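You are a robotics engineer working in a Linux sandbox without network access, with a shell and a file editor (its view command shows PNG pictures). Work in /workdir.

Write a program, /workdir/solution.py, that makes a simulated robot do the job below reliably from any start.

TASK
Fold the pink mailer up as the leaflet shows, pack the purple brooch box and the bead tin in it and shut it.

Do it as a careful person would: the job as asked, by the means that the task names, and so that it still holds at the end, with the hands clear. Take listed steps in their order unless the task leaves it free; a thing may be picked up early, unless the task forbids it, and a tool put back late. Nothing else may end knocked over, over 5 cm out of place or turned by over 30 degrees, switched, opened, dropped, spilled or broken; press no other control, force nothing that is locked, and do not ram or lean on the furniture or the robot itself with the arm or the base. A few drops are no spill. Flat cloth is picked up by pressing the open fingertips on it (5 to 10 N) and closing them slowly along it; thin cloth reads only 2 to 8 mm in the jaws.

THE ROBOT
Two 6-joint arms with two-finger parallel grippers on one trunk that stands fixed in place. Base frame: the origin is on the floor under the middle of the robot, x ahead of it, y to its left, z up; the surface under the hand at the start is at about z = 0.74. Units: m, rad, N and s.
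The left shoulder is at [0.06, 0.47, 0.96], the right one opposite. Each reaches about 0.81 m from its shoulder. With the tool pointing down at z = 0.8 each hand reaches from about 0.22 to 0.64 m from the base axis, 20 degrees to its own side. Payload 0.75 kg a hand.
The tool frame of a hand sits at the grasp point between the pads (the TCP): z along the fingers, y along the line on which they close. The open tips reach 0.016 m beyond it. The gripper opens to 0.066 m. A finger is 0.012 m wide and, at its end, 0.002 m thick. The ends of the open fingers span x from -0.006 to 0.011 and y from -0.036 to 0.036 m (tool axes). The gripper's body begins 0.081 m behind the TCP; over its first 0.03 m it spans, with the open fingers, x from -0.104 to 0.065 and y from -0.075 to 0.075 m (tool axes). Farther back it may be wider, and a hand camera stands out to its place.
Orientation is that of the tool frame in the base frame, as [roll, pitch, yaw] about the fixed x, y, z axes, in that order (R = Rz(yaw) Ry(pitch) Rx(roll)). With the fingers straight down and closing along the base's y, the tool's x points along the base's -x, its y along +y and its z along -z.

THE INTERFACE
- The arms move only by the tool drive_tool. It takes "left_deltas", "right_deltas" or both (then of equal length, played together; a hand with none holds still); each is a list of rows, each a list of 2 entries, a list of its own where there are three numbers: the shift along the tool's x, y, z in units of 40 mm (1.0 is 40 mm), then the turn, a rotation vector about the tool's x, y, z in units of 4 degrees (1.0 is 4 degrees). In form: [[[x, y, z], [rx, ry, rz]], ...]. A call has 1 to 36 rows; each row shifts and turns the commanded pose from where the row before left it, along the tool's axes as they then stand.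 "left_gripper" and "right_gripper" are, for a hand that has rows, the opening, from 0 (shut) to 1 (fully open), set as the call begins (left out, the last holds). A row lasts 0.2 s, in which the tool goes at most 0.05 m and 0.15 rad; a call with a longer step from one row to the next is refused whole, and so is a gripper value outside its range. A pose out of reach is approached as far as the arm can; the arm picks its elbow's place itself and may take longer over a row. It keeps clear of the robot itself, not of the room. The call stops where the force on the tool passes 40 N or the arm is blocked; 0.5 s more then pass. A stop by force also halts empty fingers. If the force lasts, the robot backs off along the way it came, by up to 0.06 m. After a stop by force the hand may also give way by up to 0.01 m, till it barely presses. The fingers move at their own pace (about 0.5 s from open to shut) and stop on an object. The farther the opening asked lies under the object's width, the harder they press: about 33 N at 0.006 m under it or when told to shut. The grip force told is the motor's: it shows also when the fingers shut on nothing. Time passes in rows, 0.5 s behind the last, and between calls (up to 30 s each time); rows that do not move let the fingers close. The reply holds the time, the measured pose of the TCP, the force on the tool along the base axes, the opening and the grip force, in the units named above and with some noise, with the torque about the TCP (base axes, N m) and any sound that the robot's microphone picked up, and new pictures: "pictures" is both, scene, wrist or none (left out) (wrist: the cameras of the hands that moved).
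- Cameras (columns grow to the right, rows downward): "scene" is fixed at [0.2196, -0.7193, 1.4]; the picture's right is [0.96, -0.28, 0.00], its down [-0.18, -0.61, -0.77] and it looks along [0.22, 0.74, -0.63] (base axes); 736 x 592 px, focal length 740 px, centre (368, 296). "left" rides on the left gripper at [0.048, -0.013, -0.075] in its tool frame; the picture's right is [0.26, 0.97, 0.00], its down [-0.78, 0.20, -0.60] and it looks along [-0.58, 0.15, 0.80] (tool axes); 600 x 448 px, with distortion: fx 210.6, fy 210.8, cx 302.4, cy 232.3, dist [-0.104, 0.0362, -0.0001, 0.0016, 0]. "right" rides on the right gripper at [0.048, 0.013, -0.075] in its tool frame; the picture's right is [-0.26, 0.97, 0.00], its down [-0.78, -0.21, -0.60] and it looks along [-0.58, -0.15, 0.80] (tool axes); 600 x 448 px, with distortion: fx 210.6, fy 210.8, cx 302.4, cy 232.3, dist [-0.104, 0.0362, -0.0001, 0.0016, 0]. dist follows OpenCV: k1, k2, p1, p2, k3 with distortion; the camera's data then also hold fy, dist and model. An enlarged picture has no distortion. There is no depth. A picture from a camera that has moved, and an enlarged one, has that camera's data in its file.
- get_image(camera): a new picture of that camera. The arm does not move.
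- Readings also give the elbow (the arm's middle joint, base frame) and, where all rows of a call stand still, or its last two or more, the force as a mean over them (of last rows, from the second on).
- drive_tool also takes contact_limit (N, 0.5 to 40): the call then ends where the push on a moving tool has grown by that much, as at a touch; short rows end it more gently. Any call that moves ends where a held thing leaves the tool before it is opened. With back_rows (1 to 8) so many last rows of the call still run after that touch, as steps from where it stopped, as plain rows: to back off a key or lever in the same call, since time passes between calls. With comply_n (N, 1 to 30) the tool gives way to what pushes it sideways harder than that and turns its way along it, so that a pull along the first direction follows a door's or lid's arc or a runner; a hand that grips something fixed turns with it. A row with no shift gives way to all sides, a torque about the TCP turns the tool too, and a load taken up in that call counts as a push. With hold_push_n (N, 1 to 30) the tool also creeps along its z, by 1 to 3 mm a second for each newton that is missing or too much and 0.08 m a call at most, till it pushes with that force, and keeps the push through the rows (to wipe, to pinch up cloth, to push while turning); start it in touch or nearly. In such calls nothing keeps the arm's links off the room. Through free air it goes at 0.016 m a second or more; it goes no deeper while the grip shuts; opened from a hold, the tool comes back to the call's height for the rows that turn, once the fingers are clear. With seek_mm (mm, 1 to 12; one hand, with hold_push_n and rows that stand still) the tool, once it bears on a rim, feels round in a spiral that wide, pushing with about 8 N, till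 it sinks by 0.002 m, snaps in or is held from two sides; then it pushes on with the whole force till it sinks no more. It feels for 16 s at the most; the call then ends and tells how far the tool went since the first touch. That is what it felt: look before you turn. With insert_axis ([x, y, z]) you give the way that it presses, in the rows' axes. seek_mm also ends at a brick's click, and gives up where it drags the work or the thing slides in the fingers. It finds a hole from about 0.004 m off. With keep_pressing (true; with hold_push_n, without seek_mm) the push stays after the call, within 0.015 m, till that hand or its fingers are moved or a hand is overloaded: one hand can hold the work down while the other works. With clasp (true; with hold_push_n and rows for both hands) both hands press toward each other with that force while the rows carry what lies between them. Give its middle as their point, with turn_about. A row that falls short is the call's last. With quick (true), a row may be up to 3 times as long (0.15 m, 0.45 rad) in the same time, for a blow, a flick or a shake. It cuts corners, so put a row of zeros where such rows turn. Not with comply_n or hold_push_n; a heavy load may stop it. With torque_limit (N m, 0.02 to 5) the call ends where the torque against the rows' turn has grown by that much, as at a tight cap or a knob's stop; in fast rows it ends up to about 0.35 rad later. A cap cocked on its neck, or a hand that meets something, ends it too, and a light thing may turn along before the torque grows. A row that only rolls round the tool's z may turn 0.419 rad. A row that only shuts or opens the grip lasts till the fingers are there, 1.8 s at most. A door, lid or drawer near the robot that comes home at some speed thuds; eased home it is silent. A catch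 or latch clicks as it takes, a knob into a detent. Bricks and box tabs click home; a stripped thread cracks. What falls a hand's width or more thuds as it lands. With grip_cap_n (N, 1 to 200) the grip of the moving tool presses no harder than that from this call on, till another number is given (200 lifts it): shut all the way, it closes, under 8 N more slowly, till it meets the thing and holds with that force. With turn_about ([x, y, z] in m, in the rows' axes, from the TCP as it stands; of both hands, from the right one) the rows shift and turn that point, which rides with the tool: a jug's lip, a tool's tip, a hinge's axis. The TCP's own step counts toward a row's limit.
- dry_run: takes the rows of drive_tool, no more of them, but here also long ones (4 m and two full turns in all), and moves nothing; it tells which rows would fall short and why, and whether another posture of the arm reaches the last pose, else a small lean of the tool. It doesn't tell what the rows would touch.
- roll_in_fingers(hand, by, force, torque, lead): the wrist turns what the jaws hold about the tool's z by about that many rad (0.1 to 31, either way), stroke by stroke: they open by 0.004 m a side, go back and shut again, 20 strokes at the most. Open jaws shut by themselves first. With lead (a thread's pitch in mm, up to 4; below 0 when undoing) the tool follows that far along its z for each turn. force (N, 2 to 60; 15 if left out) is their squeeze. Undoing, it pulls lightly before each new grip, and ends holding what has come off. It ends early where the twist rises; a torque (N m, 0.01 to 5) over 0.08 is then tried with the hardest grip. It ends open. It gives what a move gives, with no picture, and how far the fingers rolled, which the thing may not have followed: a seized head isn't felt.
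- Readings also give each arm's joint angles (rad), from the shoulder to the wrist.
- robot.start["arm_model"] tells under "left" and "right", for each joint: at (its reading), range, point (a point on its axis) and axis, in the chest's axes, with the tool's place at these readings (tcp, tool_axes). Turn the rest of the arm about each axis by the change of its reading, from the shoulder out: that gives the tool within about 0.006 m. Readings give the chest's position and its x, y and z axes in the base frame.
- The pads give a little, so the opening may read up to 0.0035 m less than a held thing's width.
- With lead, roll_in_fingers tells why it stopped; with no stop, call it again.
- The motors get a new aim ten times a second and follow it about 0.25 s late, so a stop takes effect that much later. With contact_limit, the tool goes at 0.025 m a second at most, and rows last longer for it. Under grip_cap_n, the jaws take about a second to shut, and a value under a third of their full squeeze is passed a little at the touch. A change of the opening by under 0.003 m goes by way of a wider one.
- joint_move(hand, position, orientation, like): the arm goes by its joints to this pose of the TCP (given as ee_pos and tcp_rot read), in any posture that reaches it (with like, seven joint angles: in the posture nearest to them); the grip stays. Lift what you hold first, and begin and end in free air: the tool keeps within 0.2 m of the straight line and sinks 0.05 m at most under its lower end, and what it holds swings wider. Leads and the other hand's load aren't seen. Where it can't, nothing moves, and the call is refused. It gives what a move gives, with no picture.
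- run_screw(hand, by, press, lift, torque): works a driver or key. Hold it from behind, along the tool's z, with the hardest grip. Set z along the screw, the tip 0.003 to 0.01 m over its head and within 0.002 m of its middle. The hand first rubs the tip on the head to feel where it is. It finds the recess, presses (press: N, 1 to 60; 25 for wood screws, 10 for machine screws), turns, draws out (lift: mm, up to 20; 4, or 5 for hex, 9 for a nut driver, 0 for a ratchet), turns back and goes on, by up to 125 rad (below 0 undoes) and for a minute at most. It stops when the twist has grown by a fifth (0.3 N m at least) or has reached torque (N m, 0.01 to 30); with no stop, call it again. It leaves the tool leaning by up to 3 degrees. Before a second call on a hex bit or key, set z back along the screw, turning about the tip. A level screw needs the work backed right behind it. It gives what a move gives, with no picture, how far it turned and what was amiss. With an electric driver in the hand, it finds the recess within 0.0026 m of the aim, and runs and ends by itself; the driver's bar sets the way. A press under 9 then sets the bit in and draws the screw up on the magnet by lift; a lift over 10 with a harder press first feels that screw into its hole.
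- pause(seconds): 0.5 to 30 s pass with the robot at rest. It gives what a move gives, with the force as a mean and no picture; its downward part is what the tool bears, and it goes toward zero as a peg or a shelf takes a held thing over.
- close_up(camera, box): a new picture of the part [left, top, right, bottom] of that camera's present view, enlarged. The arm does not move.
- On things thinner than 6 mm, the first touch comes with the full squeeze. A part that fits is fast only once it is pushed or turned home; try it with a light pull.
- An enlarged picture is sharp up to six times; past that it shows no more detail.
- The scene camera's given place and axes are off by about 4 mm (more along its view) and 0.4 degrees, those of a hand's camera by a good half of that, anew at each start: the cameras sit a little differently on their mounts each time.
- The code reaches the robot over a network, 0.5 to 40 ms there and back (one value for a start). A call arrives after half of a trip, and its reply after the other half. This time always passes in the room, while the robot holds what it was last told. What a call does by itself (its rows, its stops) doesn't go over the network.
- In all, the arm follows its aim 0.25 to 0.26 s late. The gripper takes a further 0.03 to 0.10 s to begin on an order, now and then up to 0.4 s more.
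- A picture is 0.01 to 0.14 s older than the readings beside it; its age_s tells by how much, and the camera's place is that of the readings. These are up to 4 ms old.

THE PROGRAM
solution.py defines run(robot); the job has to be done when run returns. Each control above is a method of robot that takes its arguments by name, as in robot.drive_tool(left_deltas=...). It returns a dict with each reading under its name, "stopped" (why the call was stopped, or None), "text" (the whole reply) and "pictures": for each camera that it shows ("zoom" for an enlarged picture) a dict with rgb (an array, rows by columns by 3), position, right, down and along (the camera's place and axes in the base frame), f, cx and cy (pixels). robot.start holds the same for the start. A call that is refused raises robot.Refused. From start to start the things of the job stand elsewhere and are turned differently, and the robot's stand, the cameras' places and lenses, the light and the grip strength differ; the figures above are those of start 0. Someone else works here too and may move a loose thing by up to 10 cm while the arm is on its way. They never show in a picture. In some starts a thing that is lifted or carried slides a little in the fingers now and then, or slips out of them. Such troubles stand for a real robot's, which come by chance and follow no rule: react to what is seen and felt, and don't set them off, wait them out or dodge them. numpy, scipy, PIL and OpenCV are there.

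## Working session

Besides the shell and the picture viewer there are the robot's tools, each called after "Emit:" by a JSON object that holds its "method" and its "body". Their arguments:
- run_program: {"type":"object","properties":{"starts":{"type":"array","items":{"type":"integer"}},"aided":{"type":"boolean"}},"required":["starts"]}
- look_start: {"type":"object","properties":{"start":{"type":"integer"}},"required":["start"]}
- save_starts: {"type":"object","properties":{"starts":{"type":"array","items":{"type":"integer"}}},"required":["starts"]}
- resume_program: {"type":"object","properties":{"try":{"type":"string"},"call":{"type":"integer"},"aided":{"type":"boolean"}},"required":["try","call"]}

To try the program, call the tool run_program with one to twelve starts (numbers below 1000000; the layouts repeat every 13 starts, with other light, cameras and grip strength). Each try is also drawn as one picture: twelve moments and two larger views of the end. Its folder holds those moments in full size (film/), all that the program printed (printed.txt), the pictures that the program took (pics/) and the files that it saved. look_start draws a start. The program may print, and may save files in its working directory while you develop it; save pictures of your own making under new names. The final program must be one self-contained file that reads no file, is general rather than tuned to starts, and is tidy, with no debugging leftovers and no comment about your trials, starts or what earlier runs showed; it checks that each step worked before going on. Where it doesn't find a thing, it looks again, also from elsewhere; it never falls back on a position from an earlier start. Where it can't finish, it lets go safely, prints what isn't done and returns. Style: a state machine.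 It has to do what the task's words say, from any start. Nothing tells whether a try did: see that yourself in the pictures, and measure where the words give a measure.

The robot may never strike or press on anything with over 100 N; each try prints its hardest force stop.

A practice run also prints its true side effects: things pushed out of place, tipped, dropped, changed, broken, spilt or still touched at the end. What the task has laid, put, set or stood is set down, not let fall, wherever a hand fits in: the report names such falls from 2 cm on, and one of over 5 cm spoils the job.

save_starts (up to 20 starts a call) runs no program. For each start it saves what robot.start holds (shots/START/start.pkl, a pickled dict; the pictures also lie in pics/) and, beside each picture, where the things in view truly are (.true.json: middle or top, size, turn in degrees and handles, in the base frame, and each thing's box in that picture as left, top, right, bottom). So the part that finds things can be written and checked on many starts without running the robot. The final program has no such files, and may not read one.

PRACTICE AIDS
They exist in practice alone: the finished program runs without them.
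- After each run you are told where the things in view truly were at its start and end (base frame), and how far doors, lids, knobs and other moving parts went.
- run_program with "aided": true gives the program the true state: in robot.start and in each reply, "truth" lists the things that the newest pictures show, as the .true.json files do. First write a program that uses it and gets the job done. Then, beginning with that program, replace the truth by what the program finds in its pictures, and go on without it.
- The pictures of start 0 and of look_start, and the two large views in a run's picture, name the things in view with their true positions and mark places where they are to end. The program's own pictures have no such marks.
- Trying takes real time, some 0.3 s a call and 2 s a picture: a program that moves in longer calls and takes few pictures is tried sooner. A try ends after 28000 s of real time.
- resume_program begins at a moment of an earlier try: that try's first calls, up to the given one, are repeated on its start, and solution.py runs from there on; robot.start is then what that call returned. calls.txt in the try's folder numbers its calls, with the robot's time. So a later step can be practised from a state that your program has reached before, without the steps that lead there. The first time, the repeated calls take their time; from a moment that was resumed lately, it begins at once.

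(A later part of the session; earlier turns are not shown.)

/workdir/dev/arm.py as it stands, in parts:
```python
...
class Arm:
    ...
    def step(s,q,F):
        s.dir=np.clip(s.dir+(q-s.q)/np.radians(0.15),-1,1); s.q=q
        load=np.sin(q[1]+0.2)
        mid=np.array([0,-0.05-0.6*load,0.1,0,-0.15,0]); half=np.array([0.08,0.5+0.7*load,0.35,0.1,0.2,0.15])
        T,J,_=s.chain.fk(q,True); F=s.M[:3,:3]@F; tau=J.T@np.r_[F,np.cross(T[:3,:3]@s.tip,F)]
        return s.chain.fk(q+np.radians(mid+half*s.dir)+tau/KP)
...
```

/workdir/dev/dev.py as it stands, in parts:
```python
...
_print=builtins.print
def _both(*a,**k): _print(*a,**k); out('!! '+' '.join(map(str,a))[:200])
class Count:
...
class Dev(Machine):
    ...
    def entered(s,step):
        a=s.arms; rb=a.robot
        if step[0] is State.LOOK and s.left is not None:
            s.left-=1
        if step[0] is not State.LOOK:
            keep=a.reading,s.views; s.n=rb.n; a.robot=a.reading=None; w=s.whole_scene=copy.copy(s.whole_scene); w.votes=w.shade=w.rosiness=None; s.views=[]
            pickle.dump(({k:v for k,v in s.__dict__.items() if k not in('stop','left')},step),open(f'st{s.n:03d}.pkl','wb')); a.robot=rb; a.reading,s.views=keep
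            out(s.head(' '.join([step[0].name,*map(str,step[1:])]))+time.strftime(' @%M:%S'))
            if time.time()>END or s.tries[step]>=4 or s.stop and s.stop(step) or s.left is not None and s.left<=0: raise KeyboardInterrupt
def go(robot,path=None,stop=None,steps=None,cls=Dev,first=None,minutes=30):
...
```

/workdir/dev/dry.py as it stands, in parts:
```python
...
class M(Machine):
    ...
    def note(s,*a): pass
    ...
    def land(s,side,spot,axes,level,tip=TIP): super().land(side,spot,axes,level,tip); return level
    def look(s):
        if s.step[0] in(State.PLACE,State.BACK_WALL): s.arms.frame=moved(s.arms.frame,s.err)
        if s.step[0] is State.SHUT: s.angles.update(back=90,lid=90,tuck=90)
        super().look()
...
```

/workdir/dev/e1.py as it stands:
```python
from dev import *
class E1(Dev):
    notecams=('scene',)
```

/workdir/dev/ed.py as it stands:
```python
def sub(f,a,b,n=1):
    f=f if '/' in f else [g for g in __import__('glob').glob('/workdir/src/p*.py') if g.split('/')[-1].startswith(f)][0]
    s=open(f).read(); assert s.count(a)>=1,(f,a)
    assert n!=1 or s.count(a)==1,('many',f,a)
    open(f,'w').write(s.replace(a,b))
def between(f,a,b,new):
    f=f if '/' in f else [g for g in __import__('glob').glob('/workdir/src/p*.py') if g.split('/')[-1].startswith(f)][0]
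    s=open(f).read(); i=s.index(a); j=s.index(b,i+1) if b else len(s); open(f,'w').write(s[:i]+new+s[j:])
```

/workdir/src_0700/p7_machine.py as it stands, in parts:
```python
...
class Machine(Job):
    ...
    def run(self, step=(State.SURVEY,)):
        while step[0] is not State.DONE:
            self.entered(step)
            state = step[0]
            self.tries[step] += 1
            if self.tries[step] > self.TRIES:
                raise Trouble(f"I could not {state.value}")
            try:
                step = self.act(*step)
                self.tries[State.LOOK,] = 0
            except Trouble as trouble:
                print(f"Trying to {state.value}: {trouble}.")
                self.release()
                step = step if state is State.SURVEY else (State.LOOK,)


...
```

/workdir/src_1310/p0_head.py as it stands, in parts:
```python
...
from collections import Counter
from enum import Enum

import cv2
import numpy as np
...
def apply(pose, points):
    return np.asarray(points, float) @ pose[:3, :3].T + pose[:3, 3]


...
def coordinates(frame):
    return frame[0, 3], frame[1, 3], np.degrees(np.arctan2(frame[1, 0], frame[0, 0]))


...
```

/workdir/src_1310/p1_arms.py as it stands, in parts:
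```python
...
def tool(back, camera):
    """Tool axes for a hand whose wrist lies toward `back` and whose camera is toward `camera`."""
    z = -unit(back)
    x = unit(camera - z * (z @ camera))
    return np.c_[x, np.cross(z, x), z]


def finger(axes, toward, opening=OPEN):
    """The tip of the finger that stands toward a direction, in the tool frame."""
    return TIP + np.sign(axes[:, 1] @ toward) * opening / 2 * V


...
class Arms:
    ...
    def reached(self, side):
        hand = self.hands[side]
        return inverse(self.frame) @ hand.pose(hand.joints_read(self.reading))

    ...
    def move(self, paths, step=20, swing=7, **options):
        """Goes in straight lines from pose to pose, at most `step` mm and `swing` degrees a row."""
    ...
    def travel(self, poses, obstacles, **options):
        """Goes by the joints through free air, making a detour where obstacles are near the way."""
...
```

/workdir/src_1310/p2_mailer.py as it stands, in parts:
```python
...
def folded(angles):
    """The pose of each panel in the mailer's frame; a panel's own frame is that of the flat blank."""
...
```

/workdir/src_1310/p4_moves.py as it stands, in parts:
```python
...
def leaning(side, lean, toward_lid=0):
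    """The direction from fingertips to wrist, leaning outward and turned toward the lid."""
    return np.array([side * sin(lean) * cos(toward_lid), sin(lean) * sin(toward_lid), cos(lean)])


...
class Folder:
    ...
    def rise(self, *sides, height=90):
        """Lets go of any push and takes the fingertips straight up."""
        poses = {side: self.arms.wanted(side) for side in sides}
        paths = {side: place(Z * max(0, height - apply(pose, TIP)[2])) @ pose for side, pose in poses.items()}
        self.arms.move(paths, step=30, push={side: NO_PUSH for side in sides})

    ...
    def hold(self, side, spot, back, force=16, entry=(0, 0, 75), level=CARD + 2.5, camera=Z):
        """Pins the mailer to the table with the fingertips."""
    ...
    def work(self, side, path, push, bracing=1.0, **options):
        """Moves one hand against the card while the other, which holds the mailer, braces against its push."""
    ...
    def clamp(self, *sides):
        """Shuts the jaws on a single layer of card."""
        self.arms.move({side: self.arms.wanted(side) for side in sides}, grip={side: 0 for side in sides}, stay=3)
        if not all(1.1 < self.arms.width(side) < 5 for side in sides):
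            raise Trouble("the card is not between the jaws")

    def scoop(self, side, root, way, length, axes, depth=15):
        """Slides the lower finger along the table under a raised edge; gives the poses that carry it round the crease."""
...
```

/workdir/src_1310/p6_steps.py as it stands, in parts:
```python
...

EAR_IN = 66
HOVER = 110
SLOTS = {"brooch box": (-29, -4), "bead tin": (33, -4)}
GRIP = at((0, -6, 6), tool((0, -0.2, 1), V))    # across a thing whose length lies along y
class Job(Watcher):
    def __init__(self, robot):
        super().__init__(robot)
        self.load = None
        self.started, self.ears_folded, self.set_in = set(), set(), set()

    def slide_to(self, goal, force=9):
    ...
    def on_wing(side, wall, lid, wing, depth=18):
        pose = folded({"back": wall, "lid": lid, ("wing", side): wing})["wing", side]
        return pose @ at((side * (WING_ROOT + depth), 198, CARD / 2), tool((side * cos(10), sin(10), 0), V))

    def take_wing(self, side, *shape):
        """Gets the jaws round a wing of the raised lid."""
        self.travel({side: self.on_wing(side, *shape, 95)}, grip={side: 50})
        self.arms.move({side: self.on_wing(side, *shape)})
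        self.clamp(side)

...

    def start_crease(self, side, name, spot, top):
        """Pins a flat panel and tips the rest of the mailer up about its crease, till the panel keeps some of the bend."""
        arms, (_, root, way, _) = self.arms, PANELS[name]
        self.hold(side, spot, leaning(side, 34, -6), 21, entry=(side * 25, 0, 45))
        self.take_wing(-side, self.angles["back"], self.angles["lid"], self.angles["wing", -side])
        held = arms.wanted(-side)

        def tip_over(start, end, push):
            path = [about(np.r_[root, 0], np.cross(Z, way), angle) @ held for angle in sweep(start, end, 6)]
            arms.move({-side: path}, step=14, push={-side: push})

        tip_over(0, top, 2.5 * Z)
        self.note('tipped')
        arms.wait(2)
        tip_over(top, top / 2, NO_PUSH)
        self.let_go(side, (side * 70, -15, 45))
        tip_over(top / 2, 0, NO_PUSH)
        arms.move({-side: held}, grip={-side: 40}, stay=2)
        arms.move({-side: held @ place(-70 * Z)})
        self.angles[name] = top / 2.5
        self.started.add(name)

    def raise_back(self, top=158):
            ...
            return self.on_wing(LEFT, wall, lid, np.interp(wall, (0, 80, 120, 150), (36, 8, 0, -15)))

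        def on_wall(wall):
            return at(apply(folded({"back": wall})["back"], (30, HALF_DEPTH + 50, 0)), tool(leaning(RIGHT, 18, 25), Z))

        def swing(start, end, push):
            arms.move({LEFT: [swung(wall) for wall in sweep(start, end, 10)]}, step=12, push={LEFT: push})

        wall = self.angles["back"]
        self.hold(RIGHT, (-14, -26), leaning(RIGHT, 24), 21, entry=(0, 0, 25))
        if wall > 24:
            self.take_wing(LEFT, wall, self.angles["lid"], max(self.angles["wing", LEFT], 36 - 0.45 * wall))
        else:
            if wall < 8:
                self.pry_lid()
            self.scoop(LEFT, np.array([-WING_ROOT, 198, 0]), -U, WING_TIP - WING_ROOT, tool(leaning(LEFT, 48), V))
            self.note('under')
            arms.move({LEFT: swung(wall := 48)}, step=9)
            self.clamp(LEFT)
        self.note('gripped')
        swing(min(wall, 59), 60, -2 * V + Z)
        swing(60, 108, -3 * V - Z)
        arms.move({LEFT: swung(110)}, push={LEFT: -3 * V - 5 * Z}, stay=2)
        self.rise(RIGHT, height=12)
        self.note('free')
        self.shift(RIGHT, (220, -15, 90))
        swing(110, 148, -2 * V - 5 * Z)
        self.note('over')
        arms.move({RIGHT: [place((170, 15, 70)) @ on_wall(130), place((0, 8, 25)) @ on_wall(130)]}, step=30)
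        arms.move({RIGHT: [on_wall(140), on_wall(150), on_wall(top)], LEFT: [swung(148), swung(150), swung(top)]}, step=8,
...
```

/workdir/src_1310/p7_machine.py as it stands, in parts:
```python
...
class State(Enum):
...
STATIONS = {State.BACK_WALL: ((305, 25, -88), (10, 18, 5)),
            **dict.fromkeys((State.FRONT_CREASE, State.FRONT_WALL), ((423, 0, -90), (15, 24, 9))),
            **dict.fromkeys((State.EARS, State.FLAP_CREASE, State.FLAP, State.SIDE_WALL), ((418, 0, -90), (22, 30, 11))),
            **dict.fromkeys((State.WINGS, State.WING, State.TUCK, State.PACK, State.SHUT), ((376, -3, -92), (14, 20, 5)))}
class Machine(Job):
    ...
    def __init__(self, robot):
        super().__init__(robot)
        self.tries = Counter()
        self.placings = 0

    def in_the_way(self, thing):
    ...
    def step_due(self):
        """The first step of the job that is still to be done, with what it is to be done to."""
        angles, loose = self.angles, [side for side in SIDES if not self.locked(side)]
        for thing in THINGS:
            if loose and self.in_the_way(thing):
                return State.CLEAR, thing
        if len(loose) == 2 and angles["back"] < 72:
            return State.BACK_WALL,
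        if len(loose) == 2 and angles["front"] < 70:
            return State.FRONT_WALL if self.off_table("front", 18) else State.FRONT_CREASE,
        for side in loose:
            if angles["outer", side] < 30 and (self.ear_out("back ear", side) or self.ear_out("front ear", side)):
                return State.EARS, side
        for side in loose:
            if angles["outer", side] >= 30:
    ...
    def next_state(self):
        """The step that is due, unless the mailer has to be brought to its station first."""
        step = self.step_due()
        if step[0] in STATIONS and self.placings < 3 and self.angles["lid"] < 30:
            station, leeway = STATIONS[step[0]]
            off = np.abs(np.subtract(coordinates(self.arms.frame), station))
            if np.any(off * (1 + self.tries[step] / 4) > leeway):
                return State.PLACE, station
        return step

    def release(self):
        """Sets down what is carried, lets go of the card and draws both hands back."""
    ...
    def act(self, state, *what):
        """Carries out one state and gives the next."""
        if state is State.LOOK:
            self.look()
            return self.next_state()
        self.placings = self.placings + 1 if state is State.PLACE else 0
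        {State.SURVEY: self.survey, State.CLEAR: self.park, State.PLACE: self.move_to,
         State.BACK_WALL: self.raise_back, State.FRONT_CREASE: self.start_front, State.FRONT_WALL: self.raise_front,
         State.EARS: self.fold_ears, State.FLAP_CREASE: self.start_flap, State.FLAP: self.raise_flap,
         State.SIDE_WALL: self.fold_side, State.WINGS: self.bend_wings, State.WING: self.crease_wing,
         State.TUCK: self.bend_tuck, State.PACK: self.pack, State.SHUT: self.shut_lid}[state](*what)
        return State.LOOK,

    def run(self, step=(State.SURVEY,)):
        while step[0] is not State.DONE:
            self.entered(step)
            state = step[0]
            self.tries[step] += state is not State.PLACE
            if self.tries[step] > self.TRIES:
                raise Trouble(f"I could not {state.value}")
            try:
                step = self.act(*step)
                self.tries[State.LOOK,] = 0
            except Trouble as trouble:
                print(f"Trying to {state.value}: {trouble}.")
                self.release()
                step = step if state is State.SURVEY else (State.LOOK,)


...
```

```bash
cd /workdir; cat src/p3_sight.py; cat dev/dry.py
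```

```text
# ---------------------------------------------------------------- pictures

TABLE_TOP = block((200, -480, TABLE), (580, 600, TABLE), 15)


def ramp(value, low, high):
    return np.clip((value - low) / (high - low), 0, 1)


def pose_told(picture):
    return place(1000 * np.array(picture["position"]), np.c_[picture["right"], picture["down"], picture["along"]])


class Camera:
    """A camera's mount, on a hand or in the room, and how far it truly sits from there."""

    def __init__(self, name, start, hand=None):
        self.name, self.hand, self.error = name, hand, np.zeros(6)
        self.mount = pose_told(start["pictures"][name])
        if hand:
            self.mount = inverse(hand.pose_read(start)) @ self.mount


class View:
    """A picture, with a vote by colour for each pixel: 1 for a thing, -1 against it, 0 where it may be hidden."""

    def __init__(self, camera, picture):
        self.camera, hand = camera, camera.hand
        self.joints = hand and hand.invert(pose_told(picture) @ inverse(camera.mount), hand.joints)
        self.focus = np.array([picture["f"], picture.get("fy", picture["f"])])
        self.centre = np.array([picture["cx"], picture["cy"]]) - 0.5
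        self.distortion = np.array(picture.get("dist", np.zeros(5)), float)
        rgb = cv2.GaussianBlur(picture["rgb"].astype(np.float32), (0, 0), 0.6)
        red, green, blue = np.log(rgb + 8).transpose(2, 0, 1)
        self.size, self.shade, self.rosiness = np.array(red.shape[::-1]), green, rgb @ np.float32([1, -2, 1])
        bright, hue, glare = rgb.max(2), red + blue - 2 * green, ramp(rgb[..., 1], 185, 230)
        table = sample((green - blue) * (bright > 90) * (hue < 0.05), self.project(TABLE_TOP[None]))
        yellow = green - blue - (np.median(table[table > 0.07]) if np.sum(table > 0.07) > 20 else 0.22)
        purple = ramp(-yellow, 0.43, 0.53) * ramp(blue - red, -0.15, -0.05) * ramp(hue, 0.3, 0.5)
        pink, bleached = (ramp(hue + more * glare, 0.1, 0.2) * ramp(bright, 65, 95) * (1 - purple) for more in (0.07, 0.15))
        wood = ramp(yellow, -0.11, -0.06) * ramp(bright, 50, 70) * (1 - pink)
        pale = ramp(bright, 110, 140) * (1 - pink) * (1 - wood) * (1 - purple)
        purple *= ramp(bright, 35, 55)
        self.votes = {"mailer": bleached - wood - pale * (1 - glare), "brooch box": purple - wood - pink - pale,
                      "bead tin": pale - wood - pink - purple}

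    def pose(self):
        carrier = self.camera.hand.pose(self.joints) if self.camera.hand else np.eye(4)
        return carrier @ self.camera.mount @ nudge(self.camera.error)

    def project(self, points):
        """Pixels of points in the base frame; what lies behind the camera comes out far off the picture."""
        local = apply(inverse(self.pose()), points)
        depth = np.maximum(local[..., 2], 0.3 * np.abs(local[..., :2]).max(-1) + 1)
        x, y = local[..., 0] / depth, local[..., 1] / depth
        k1, k2, p1, p2, k3 = self.distortion
        square = x * x + y * y
        gain = 1 + square * (k1 + square * (k2 + square * k3)) + 2 * (p1 * y + p2 * x)
        return np.stack([x * gain + p2 * square, y * gain + p1 * square], -1) * self.focus + self.centre

    def rays(self, pixels):
        """The directions of pixels in the base frame, scaled to a depth of 1."""
        flat = cv2.undistortPoints(((pixels - self.centre) / self.focus)[:, None], np.eye(3), self.distortion)[:, 0]
        return np.c_[flat, np.ones(len(flat))] @ self.pose()[:3, :3].T

    def vote(self, thing, points):
        return sample(self.votes[thing], self.project(points))


def sample(image, pixels):
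    return cv2.remap(image, pixels.astype(np.float32), None, cv2.INTER_LINEAR)


# ---------------------------------------------------------------- fitting the mailer to pictures

def stencil(outline):
    """A mask of a panel with a pixel to the millimetre, and the place of its first pixel."""
    corner = np.floor(np.min(outline, 0)) - 2
    mask = np.zeros(np.int32(np.max(outline, 0) - corner + 3)[::-1], np.uint8)
    return cv2.fillPoly(mask, [np.int32(16 * (outline - corner))], 1, shift=4) > 0, corner


def rim(outline, spacing=6):
    """Points along a panel's edges, each with the edge's direction, anticlockwise."""
    outline = np.array(outline, np.float32)
    outline = outline if cv2.contourArea(outline, True) > 0 else outline[::-1]
    points = []
    for start, end in zip(outline, np.roll(outline, -1, 0)):
        count = int(np.linalg.norm(end - start) / spacing)
        points += [np.r_[start + (end - start) * (k + 0.5) / count, 0, unit(end - start), 0] for k in range(count)]
    return np.array(points)


STENCILS = {name: stencil(outline) for name, (_, _, _, outline) in PANELS.items()}
RIMS = {name: rim(outline) for name, (_, _, _, outline) in PANELS.items()}


def cast(eye, rays, name, pose):
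    """The depth at which each ray meets a panel's near face, infinite where it misses."""
    mask, corner = STENCILS[name]
    eye, (along_u, along_v, along_z) = apply(inverse(pose), eye), np.float32(pose[:3, :3].T) @ rays
    depth = np.float32(CARD * (eye[2] > 0) - eye[2]) / (along_z + np.float32(1e-7))
    column = np.clip(depth * along_u + np.float32(eye[0] - corner[0] + 0.5), 0, mask.shape[1] - 1).astype(np.int32)
    line = np.clip(depth * along_v + np.float32(eye[1] - corner[1] + 0.5), 0, mask.shape[0] - 1).astype(np.int32)
    return np.where(mask[line, column] & (depth > 0), depth, np.float32(np.inf))


def standing(frame, angles):
    return {name: frame @ pose for name, pose in folded(angles).items()}


class Outline:
    """The mailer's edges against what lies behind it, found in one view within `reach` pixels of where expected."""

    def __init__(self, view, poses, reach):
        eye = view.pose()[:3, 3]
        self.view = view
        self.points = {name: RIMS[name][:, :3] + Z * CARD * (apply(inverse(pose), eye)[2] > 0)
                       for name, pose in poses.items()}
        points = self.placed(poses)
        ways = np.vstack([RIMS[name][:, 3:] @ pose[:3, :3].T for name, pose in poses.items()])
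        outward = np.vstack([np.cross(RIMS[name][:, 3:], Z) @ pose[:3, :3].T for name, pose in poses.items()])
        pixels = view.project(points)
        normals = (view.project(points + ways) - pixels)[:, ::-1] * (1, -1)
        spread = np.sum(normals * (view.project(points + outward) - pixels), 1) / (np.sum(normals ** 2, 1) + 1e-9)
        normals *= (np.sign(spread) / (np.linalg.norm(normals, axis=1) + 1e-9))[:, None]

        def covered(offset):
            rays = np.float32(view.rays(np.clip(pixels + offset * normals, 0, view.size)).T)
            return np.any([cast(eye, rays, name, pose) < np.inf for name, pose in poses.items()], 0)

        free = ~covered(1.5) & ~covered(5) & covered(-3) & np.all((pixels > 4) & (pixels < view.size - 5), 1)
        steps = np.arange(-reach - 4, reach + 4.1, 0.5)
        lines = pixels[:, None] + steps[:, None] * normals[:, None]
        votes, each = sample(view.votes["mailer"], lines), np.arange(len(pixels))
        slope = -gaussian_filter1d(sample(view.rosiness, lines), 1.5, axis=1, order=1)
        best = 8 + np.argmax((slope * (np.roll(votes, 6, 1) > 0.3))[:, 8:-8], 1)
        before, peak, after = (slope[each, best + k] for k in (-1, 0, 1))
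        offset = steps[best] + 0.25 * np.clip((before - after) / np.minimum(before - 2 * peak + after, -1e-9), -2, 2)
        self.found = free & (votes[each, best - 6] > 0.3) & (votes[each, best + 8] < -0.3)
        self.expected = np.sum(free & (np.abs(votes[:, [4, -5]]).min(1) > 0.3))
        self.edges, self.normals = (pixels + offset[:, None] * normals)[self.found], normals[self.found]

    def placed(self, poses):
        return np.vstack([apply(pose, self.points[name]) for name, pose in poses.items()])

    def misses(self, poses):
        return np.sum((self.view.project(self.placed(poses)[self.found]) - self.edges) * self.normals, 1)


def fit_outlines(views, model, spreads, reaches):
    """Fits changes, each expected within its spread, so that the panels that model(changes) gives lie on the
    edges seen. Gives the changes and, by view, how many edge points agree and how many should."""
    changes, prior = np.zeros(len(spreads)), np.diag(np.power(spreads, -2.0))

    def misses(changes):
        poses = model(changes)
        return np.concatenate([outline.misses(poses) for outline in outlines])

    for reach in reaches:
        poses = model(changes)
        outlines = [Outline(view, poses, reach) for view in views]
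        now, step = misses(changes), 0 * changes
        slopes = np.transpose([(misses(changes + small) - now) / 0.05 for small in 0.05 * np.eye(len(changes))])
        for scale in np.geomspace(reach, max(0.7, reach / 6), 8):
            weighted = slopes.T / (4 * scale ** 2 + 4 * (now + slopes @ step) ** 2)
            step = -np.linalg.solve(weighted @ slopes + prior, weighted @ now + prior @ changes)
        changes = changes + step
    poses = model(changes)
    return changes, np.array([(np.sum(np.abs(outline.misses(poses)) < 2), outline.expected) for outline in outlines]).T


def moved(frame, change):
    return frame @ place((change[0], change[1], 0), turn(Z, change[2]))


def search_place(views, frame, angles, distance, swing, step=10):
    """The place near `frame` at which most of the mailer's panels would be seen pink."""
    points = np.vstack([apply(pose, FILLING[name]) for name, pose in folded(angles).items()])[::9]
    shifts = block((-distance, -distance, 0), (distance, distance, 0), step)
    best, most = frame, -np.inf
    for yaw in block([-swing], [swing], step / 2.5)[:, 0]:
        trials = apply(frame, shifts[:, None] + points @ turn(Z, yaw).T)
        scores = sum(view.vote("mailer", trials).sum(1) for view in views)
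        if scores.max() > most:
            best, most = moved(frame, (*shifts[scores.argmax(), :2], yaw)), scores.max()
    return best


def calibrate(cameras, views, frame):
    """Fits the arms' joint offsets, the cameras' mounts and the blank's place to views of the flat blank."""
    hands = [camera.hand for camera in cameras if camera.hand]

    def model(changes):
        for camera, error in zip(cameras, changes[3:21].reshape(3, 6)):
            camera.error = error
        for hand, errors in zip(hands, changes[21:].reshape(2, 9)):
            hand.offsets, hand.shift = np.radians(errors[:6]), errors[6:]
        return standing(moved(frame, changes), {})

    spreads = [[20, 20, 5]] + [[2.5] * 3 + [0.25] * 3 if camera.hand else [4, 4, 6, 0.4, 0.4, 0.4] for camera in cameras]
    spreads += [[0.6, 0.6, 1, 3, 3, 3, 6, 6, 2]] * 2
    changes, (agreeing, expected) = fit_outlines(views, model, np.concatenate(spreads), (30, 22, 15, 10, 6, 4, 3))
    return moved(frame, changes), agreeing / (expected + 5)


class Judge:
    """Scores shapes of the mailer: they should cover the pink pixels, and each panel should be of one shade."""

    def __init__(self, views, frame):
        self.bundles, self.depths = [], {}
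        for view in views:
            eye = view.pose()[:3, 3]
            middle = apply(frame, (0, 40, 70)) - eye
            pixels = block((1, 1), view.size - 2, max(3.5, 3.5 * view.focus[0] / np.linalg.norm(middle)))
            rays = view.rays(pixels)
            votes, shades = (np.nan_to_num(image[tuple(np.int32(pixels + 0.5).T[::-1])])
                             for image in (view.votes["mailer"], view.shade))
            near = np.linalg.norm(np.cross(rays, middle), axis=1) < 270 * np.linalg.norm(rays, axis=1)
            keep = near & (np.abs(votes) > 0.3)
            self.bundles.append((eye, np.float32(rays[keep].T.copy()), votes[keep], shades[keep]))

    def layers(self, name, pose):
        if name not in self.depths or not np.array_equal(self.depths[name][0], pose):
            self.depths[name] = pose, [cast(eye, rays, name, pose) for eye, rays, _, _ in self.bundles]
        return self.depths[name][1]

    def score(self, poses):
        total = 0
        for depths, (_, _, votes, shades) in zip(zip(*[self.layers(*item) for item in poses.items()]), self.bundles):
            depths = np.array(depths)
            covered = depths.min(0) < np.inf
            pink = covered & (votes > 0)
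            labels, shades = depths[:, pink].argmin(0), shades[pink]
            means = np.bincount(labels, shades) / (np.bincount(labels) + 1e-9)
            total += votes[covered].sum() - np.minimum(((shades - means[labels]) / 0.45) ** 2, 0.8).sum()
        return total


def flap(side, outer, roll):
    """The angles of a side flap's three creases, `roll` being the sum of the upper two."""
    top = np.interp(roll, (0, 80, 180), (0, 45, 82))
    return {("outer", side): outer, ("top", side): top, ("inner", side): roll - top}


def shapes(part):
    """The angles that are tried for a crease, or for all of a side flap."""
    if part[0] == "outer":
        return [flap(part[1], outer, roll) for outer in range(0, 91, 15) for roll in range(0, 181, 20)]
    low, high = {"back": (0, 105), "front": (0, 110), "lid": (-25, 95)}.get(part, (-20, 110))
    low = -60 if "ear" in part[0] else low
    return [{part: angle} for angle in range(low, high + 1, 5 if part in ("back", "lid") else 10)]


def fit_mailer(views, frame, angles, parts):
    """Improves a guess at the mailer's place and shape, of which `parts` may be far off.
    Gives place, angles and the share of the edges that agree."""
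    judge = Judge(views, frame)

    def model(changes):
        return standing(moved(frame, changes), {name: angles[name] + by for name, by in zip(CREASES, changes[3:])})

    for reaches in (16, 10), (6, 3, 3):
        for part in parts:
            trials = [angles] + [{**angles, **shape} for shape in shapes(part)]
            scores = [judge.score(standing(frame, trial)) for trial in trials]
            angles = trials[np.argmax(scores)] if max(scores) > scores[0] + 20 else angles
        spreads = [8, 8, 3] + [8 if name in parts or ("outer", name[1]) in parts else 2 for name in CREASES]
        changes, (agreeing, expected) = fit_outlines(views, model, spreads, reaches)
        frame, angles = moved(frame, changes), {name: angles[name] + by for name, by in zip(CREASES, changes[3:])}
    return frame, angles, agreeing.sum() / (expected.sum() + 10)


# ---------------------------------------------------------------- finding the things to pack

THINGS = {"brooch box": (54, 75, (2, 18)), "bead tin": (46, 62, (17,))}    # width, length, heights of its colour


def search_thing(views, thing, low, high, step, level=0):
    """The pose, with its length along y, at which a thing's top fits the votes best, and how well, up to 1."""
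    width, length, heights = THINGS[thing]
    x, y = np.meshgrid(*[np.arange(a - 50, b + 50, step) for a, b in zip(low, high)], indexing="ij")
    votes = np.array([np.min([view.vote(thing, np.dstack([x, y, 0 * x + TABLE + level + z])) for z in heights], 0)
                      for view in views])
    votes = np.float32(votes.sum(0) / np.maximum(1, np.abs(votes).sum(0)))
    margin = int(50 / step)
    patch, best, most = step * np.dstack(np.mgrid[-margin:margin + 1, -margin:margin + 1]), None, -np.inf
    for yaw in np.arange(0, 180, 2 * step):
        beyond = np.max(np.abs(patch @ turn(Z, yaw)[:2, :2]) - (width / 2, length / 2), 2)
        bands = [np.float32(ramp(way * beyond, 0, step) * (np.abs(beyond) < 9)) for way in (-1, 1)]
        inside, around = [cv2.matchTemplate(votes, band / band.sum(), cv2.TM_CCORR) for band in bands]
        scores = (inside - around) / 4 + np.minimum(inside, -around) / 2
        if scores.max() > most:
            index, most = tuple(np.add(np.unravel_index(scores.argmax(), scores.shape), margin)), scores.max()
            best = place((x[index], y[index], TABLE + level), turn(Z, yaw))
    return best, most
"""dry run of the machine: python dry.py [dx dy dyaw] [v]"""
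from fake import *
import lib
class F2(Fake):
    Refused=KeyError
    def joint_move(s,**kw): return s.read()
    def read(s):
        r=super().read(); r['left_contact_force']=r['right_contact_force']=[0,0,30]
        for side in SIDES:
            if s.w[side]==0: r[NAME[side]+'_width']=s.job.gripw/1000
        return r
class M(Machine):
    gripw=2; err=(0,0,0)
    def note(s,*a): pass
    def fitted(s,*a): pass
    def entered(s,step):
        if step[0] is not State.LOOK: print(f'== {s.arms.robot.t:.0f}s',step[0].name,*step[1:],np.round(coordinates(s.arms.frame)))
        s.step=step if step[0] is not State.LOOK else s.step
        if step[0] in(State.PACK,State.CLEAR): s.gripw=THINGS[step[1]][0]-2
        else: s.gripw=2
    def view(s,c): return None
    def close_view(s): return None
    def sighted(s,t): return True
    def packed(s,t): return t in s.set_in
    def land(s,side,spot,axes,level,tip=TIP): super().land(side,spot,axes,level,tip); return level
    def look(s):
        if s.step[0] in(State.PLACE,State.BACK_WALL): s.arms.frame=moved(s.arms.frame,s.err)
        if s.step[0] is State.SHUT: s.angles.update(back=90,lid=90,tuck=90)
        super().look()
lib.search_place=lambda v,f,*a:f
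lib.fit_mailer=lambda v,f,a,p:(f,a,1)
lib.calibrate=lambda c,v,f:(f,np.ones(9))
lib.search_thing=lambda v,t,*a:(J.places[t],1)
def dry(err=(0,0,0),quiet=False,places=None):
    global J
    f=F2(); J=j=M(f); f.job=j; j.err=err
    j.places=places or {'brooch box':on_table(300,330,40),'bead tin':on_table(450,-250,-20)}
    for side,h in j.arms.hands.items():
        def row(q,F,h=h,side=side):
            if sys._getframe(1).f_code.co_name=='play': f.rows[side].append(q)
            return Hand.aim_at(h,q,F)
        h.aim_at=row
    j.run(); print('total',round(f.t),'s',f.n,'calls')
if __name__=='__main__':
    dry(tuple(map(float,sys.argv[1:4])) if len(sys.argv)>3 else (0,0,0))
```

```bash
cd /workdir/dev; cat > /tmp/ed1.py <<'EOF'
from ed import *
between('p6','    def take_wing(','    def start_crease(','''    def take_wing(self, side):
        """Gets the jaws round a wing of the raised lid."""
        wall, lid, wing = self.angles["back"], self.angles["lid"], self.angles["wing", side]
        axes = self.on_wing(side, wall, lid, max(wing, 36 - 0.45 * wall))[:3, :3]
        outside, held = (at(apply(self.on_wing(side, wall, lid, wing, depth), TIP), axes) for depth in (95, 18))
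        self.travel({side: outside}, grip={side: 50})
        self.arms.move({side: held})
        self.clamp(side)

    def pry_wing(self, lean, force):
        """Lifts the flat left wing by the friction of a fingertip on its edge, slowly, so that it keeps some of the bend."""
        axes = tool(leaning(LEFT, lean), -V)
        tip = finger(axes, -U)

        def on_arc(angle, out=0):
            return at(apply(folded({("wing", LEFT): angle})["wing", LEFT], (-WING_TIP - out, 198, 0)) + level * Z, axes, tip)

        self.travel({LEFT: at((-WING_TIP - 7, 198, 45), axes, tip)}, grip={LEFT: OPEN})
        level = self.land(LEFT, (-WING_TIP - 7, 198), axes, 1.5, tip) - 0.3
        self.work(LEFT, on_arc(0, -1), 9 * U - 5.5 * Z, bracing=0.4, step=2, stay=2)
        for angle in range(13, 35, 4):
            self.work(LEFT, on_arc(angle), force * U, bracing=0.4, step=9, stay=6)
            self.note(f'pry {angle} {gap(self.arms.reached(LEFT), on_arc(angle))[0]:.1f}', False)
            if gap(self.arms.reached(LEFT), on_arc(angle))[0] > 16:
                break
        self.work(LEFT, on_arc(angle, 16), NO_PUSH)
        self.rise(LEFT, height=60)
        self.note('pried')

    def take_flat_wing(self):
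        """Gets the jaws round the left wing of the lid that lies on the table; each try pries a little differently."""
        arms = self.arms
        self.hold(RIGHT, (60, 198), leaning(RIGHT, 35), 17)
        if self.angles["wing", LEFT] < 14:
            self.pry_wing(*next(self.pries))
        on_arc = self.scoop(LEFT, np.array([-WING_ROOT, 198, 0]), -U, WING_TIP - WING_ROOT, tool(leaning(LEFT, 48), V))
        arms.move({LEFT: [on_arc(15), on_arc(30)]}, step=6)
        self.angles.update({"back": 0, "lid": 0, ("wing", LEFT): 34})
        arms.move({LEFT: self.on_wing(LEFT, 0, 0, 36, 30)}, grip={LEFT: 26})
        arms.move({LEFT: self.on_wing(LEFT, 0, 0, 36)}, grip={LEFT: 0})
        self.clamp(LEFT)
        self.rise(RIGHT, height=30)

''')
sub('p6','self.take_wing(-side, self.angles["back"], self.angles["lid"], self.angles["wing", -side])','self.take_wing(-side)')
between('p6','        wall = self.angles["back"]\n        self.hold(RIGHT, (-14','        swing(60, 108','''        if self.angles["back"] > 20:
            self.take_wing(LEFT)
        else:
            self.take_flat_wing()
        self.note('gripped')
        self.hold(RIGHT, (-14, -26), leaning(RIGHT, 24), 21, entry=(0, 0, 25))
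        swing(min(self.angles["back"], 59), 60, -2 * V + Z)
''')
sub('p6','        self.load = None\n        self.started','        self.load = None\n        self.pries = cycle(PRIES)\n        self.started')
sub('p6','EAR_IN = 66\n','EAR_IN = 66\nPRIES = [(11, 9.5), (5, 11), (14, 11), (8, 8)]    # the finger\'s lean and its force on the edge\n')
sub('p0','from enum import Enum\n','from enum import Enum\nfrom itertools import cycle\n')
sub('p7','angles["back"] < 72','angles["back"] < 67')
between('p7','        if step[0] in STATIONS and','        return step\n\n    def release','''        if step[0] in STATIONS and self.angles["lid"] < 30:
            station, leeway = STATIONS[step[0]]
            off = np.abs(np.subtract(coordinates(self.arms.frame), station))
            if np.any(off * (1 + min(self.tries[step], 2) / 4) > np.multiply(leeway, 1 + max(0, self.placings - 1) / 3)):
                return State.PLACE, station
''')
sub('p7','''            if self.tries[step] > self.TRIES:''','''            if max(self.tries[step], self.placings) > self.TRIES:''')
EOF
python /tmp/ed1.py; grep -n "def crease_back" -A22 ../src_0920/p6_steps.py; grep -n "def raise_back" -A28 ../src/p6_steps.py; python dry.py | grep -E "^==|total|Error|Trying|Trace"
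```

```text
67:    def crease_back(self, top=158):
68-        """Swings the lid over by its wing and presses the back wall so far that it stands upright when let go."""
69-        arms = self.arms
70-
71-        def swung(wall):
72-            lid = np.interp(wall, (60, 110, 145, 165), (0, -15, -18, -26))
73-            return self.on_wing(wall, lid, np.interp(wall, (0, 80, 120, 150), (36, 8, 0, -15)))
74-
75-        def on_wall(wall):
76-            return at(apply(folded({"back": wall})["back"], (30, HALF_DEPTH + 50, 0)), tool(leaning(RIGHT, 18, 25), Z))
77-
78-        def swing(start, end, push):
79-            arms.move({LEFT: [swung(wall) for wall in sweep(start, end, 10)]}, step=12, push={LEFT: push})
80-
81-        self.hold(RIGHT, (-10, -36), leaning(RIGHT, 24, 0), entry=(0, 0, 25))
82-        swing(min(self.angles["back"], 59), 60, -2 * V + Z)
83-        swing(60, 108, -3 * V - Z)
84-        arms.move({LEFT: swung(110)}, push={LEFT: -3 * V - 5 * Z}, stay=2)
85-        self.rise(RIGHT, height=12)
86-        self.note('free')
87-        self.shift(RIGHT, (220, -15, 90))
88-        swing(110, 148, -2 * V - 5 * Z)
89-        self.note('over')
90:    def raise_back(self, top=158):
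91-        """Swings the lid over by its wing and presses the back wall so far that it stands upright when let go."""
92-        arms = self.arms
93-
94-        def swung(wall):
95-            lid = np.interp(wall, (60, 110, 145, 165), (0, -15, -18, -26))
96-            return self.on_wing(LEFT, wall, lid, np.interp(wall, (0, 80, 120, 150), (36, 8, 0, -15)))
97-
98-        def on_wall(wall):
99-            return at(apply(folded({"back": wall})["back"], (30, HALF_DEPTH + 50, 0)), tool(leaning(RIGHT, 18, 25), Z))
100-
101-        def swing(start, end, push):
102-            arms.move({LEFT: [swung(wall) for wall in sweep(start, end, 10)]}, step=12, push={LEFT: push})
103-
104-        wall = self.angles["back"]
105-        self.hold(RIGHT, (-14, -26), leaning(RIGHT, 24), 21, entry=(0, 0, 25))
106-        if wall > 24:
107-            self.take_wing(LEFT, wall, self.angles["lid"], max(self.angles["wing", LEFT], 36 - 0.45 * wall))
108-        else:
109-            if wall < 8:
110-                self.pry_lid()
111-            self.scoop(LEFT, np.array([-WING_ROOT, 198, 0]), -U, WING_TIP - WING_ROOT, tool(leaning(LEFT, 48), V))
112-            self.note('under')
113-            arms.move({LEFT: swung(wall := 48)}, step=9)
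114-            self.clamp(LEFT)
115-        self.note('gripped')
116-        swing(min(wall, 59), 60, -2 * V + Z)
117-        swing(60, 108, -3 * V - Z)
118-        arms.move({LEFT: swung(110)}, push={LEFT: -3 * V - 5 * Z}, stay=2)
== 0s SURVEY [0. 0. 0.]
== 51s CLEAR brooch box [340.  50. -90.]
== 72s CLEAR bead tin [340.  50. -90.]
== 96s PLACE (305, 25, -88) [340.  50. -90.]
== 123s BACK_WALL [305.  25. -88.]
== 206s FRONT_CREASE [424.  20. -95.]
== 247s FRONT_WALL [424.  20. -95.]
== 290s EARS -1 [424.  20. -95.]
== 344s EARS 1 [424.  20. -95.]
== 399s FLAP_CREASE -1 [424.  20. -95.]
== 438s FLAP -1 [424.  20. -95.]
== 472s SIDE_WALL -1 [424.  20. -95.]
== 540s FLAP_CREASE 1 [424.  20. -95.]
== 579s FLAP 1 [424.  20. -95.]
== 614s SIDE_WALL 1 [424.  20. -95.]
== 683s PLACE (376, -3, -92) [424.  20. -95.]
== 698s WINGS [376.  -3. -92.]
== 722s WING -1 [376.  -3. -92.]
== 760s WING 1 [376.  -3. -92.]
== 798s TUCK [376.  -3. -92.]
== 831s PACK brooch box [376.  -3. -92.]
== 860s PACK bead tin [376.  -3. -92.]
== 889s SHUT [376.  -3. -92.]
total 939 s 426 callsTraceback (most recent call last):
  File "/tmp/ed1.py", line 1, in <module>
    from ed import *
ModuleNotFoundError: No module named 'ed'
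```

```bash
cd /workdir/dev; PYTHONPATH=. python /tmp/ed1.py; cat > /tmp/ed2.py <<'EOF'
from ed import *
between('p7','        if step[0] in STATIONS and','        return step\n\n    def release','''        if step[0] in STATIONS and self.angles["lid"] < 30:
            station, leeway = STATIONS[step[0]]
            placing, off = (State.PLACE, station), np.abs(np.subtract(coordinates(self.arms.frame), station))
            strictness = (1 + min(2, self.tries[step]) / 4) / max(1, (2 + self.tries[placing]) / 3)
            if np.any(strictness * off > leeway):
                return placing
            self.tries[placing] = 0
''')
sub('p7','        self.placings = 0\n','')
sub('p7','        self.placings = self.placings + 1 if state is State.PLACE else 0\n','        print(f"Going to {state.value}.")\n')
sub('p7','            self.look()\n','            self.look()\n            self.tries[state,] = 0\n')
sub('p7','                self.tries[State.LOOK,] = 0\n','')
sub('p7','            self.tries[step] += state is not State.PLACE\n            if max(self.tries[step], self.placings) > self.TRIES:','            self.tries[step] += 1\n            if self.tries[step] > self.TRIES:')
EOF
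PYTHONPATH=. python /tmp/ed2.py; sed -i 's/s.tries\[step\]>=4/s.tries[step]>=5/' dev.py; sed -i "s/def _both(\*a,\*\*k): _print(\*a,\*\*k); out('!! '/def _both(*a,**k): _print(*a,**k); str(a[0]).startswith('Going to') or out('!! '/" dev.py; sed -n '/def next_state/,$p' ../src/p7_machine.py;  python dry.py | grep -E "^==|total|Error|Trying|Trace"; python - <<'EOF'
import pickle,itertools
pickle.dumps(itertools.cycle([1,2])); import sys; print(sys.version)
EOF
```

```text
    def next_state(self):
        """The step that is due, unless the mailer has to be brought to its station first."""
        step = self.step_due()
        if step[0] in STATIONS and self.angles["lid"] < 30:
            station, leeway = STATIONS[step[0]]
            placing, off = (State.PLACE, station), np.abs(np.subtract(coordinates(self.arms.frame), station))
            strictness = (1 + min(2, self.tries[step]) / 4) / max(1, (2 + self.tries[placing]) / 3)
            if np.any(strictness * off > leeway):
                return placing
            self.tries[placing] = 0
        return step

    def release(self):
        """Sets down what is carried, lets go of the card and draws both hands back."""
        arms = self.arms
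        if self.load and arms.width(self.load) > 30:
            self.set_down(self.load, place((8 - self.tip(self.load)[2]) * Z) @ arms.wanted(self.load))
        self.load = None
        for side in sorted(SIDES, key=lambda side: arms.hands[side].push[2], reverse=True):
            opening = min(OPEN, arms.width(side) + 25) if arms.width(side) > 1 else 0
            for back in 0, 45, 45:
                try:
                    arms.move({side: arms.wanted(side) @ place(-back * Z)}, grip={side: opening}, push={side: NO_PUSH}, stay=1)
                except Trouble as trouble:
                    print(f"While drawing back: {trouble}.")
        arms.align()

    def act(self, state, *what):
        """Carries out one state and gives the next."""
        if state is State.LOOK:
            self.look()
            self.tries[state,] = 0
            return self.next_state()
        print(f"Going to {state.value}.")
        {State.SURVEY: self.survey, State.CLEAR: self.park, State.PLACE: self.move_to,
         State.BACK_WALL: self.raise_back, State.FRONT_CREASE: self.start_front, State.FRONT_WALL: self.raise_front,
         State.EARS: self.fold_ears, State.FLAP_CREASE: self.start_flap, State.FLAP: self.raise_flap,
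         State.SIDE_WALL: self.fold_side, State.WINGS: self.bend_wings, State.WING: self.crease_wing,
         State.TUCK: self.bend_tuck, State.PACK: self.pack, State.SHUT: self.shut_lid}[state](*what)
        return State.LOOK,

    def run(self, step=(State.SURVEY,)):
        while step[0] is not State.DONE:
            self.entered(step)
            state = step[0]
            self.tries[step] += 1
            if self.tries[step] > self.TRIES:
                raise Trouble(f"I could not {state.value}")
            try:
                step = self.act(*step)
            except Trouble as trouble:
                print(f"Trying to {state.value}: {trouble}.")
                self.release()
                step = step if state is State.SURVEY else (State.LOOK,)


def run(robot):
    machine = Machine(robot)
    try:
        machine.run()
        print("The mailer is folded, packed and shut.")
    except Trouble as trouble:
        machine.release()
        print(f"The job is not finished: {trouble}.")
== 0s SURVEY [0. 0. 0.]
== 51s CLEAR brooch box [340.  50. -90.]
== 72s CLEAR bead tin [340.  50. -90.]
== 96s PLACE (305, 25, -88) [340.  50. -90.]
== 123s BACK_WALL [305.  25. -88.]
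== 217s FRONT_CREASE [424.  20. -95.]
== 258s FRONT_WALL [424.  20. -95.]
== 301s EARS -1 [424.  20. -95.]
== 355s EARS 1 [424.  20. -95.]
== 410s FLAP_CREASE -1 [424.  20. -95.]
== 449s FLAP -1 [424.  20. -95.]
== 483s SIDE_WALL -1 [424.  20. -95.]
== 551s FLAP_CREASE 1 [424.  20. -95.]
== 590s FLAP 1 [424.  20. -95.]
== 625s SIDE_WALL 1 [424.  20. -95.]
== 694s PLACE (376, -3, -92) [424.  20. -95.]
== 709s WINGS [376.  -3. -92.]
== 733s WING -1 [376.  -3. -92.]
== 771s WING 1 [376.  -3. -92.]
== 809s TUCK [376.  -3. -92.]
== 842s PACK brooch box [376.  -3. -92.]
== 871s PACK bead tin [376.  -3. -92.]
== 900s SHUT [376.  -3. -92.]
total 950 s 435 calls
3.13.15 (main, Aug  5 2026, 12:25:43) [GCC 15.3.0]<stdin>:2: DeprecationWarning: Pickle, copy, and deepcopy support will be removed from itertools in Python 3.14.
```

```bash
cd /workdir; cat > solution.py <<'EOF'
import sys; sys.path.insert(0,'/workdir/dev')
from e1 import *
def run(robot): go(robot,cls=E1,minutes=42)
EOF
```

```text
(no output)
```

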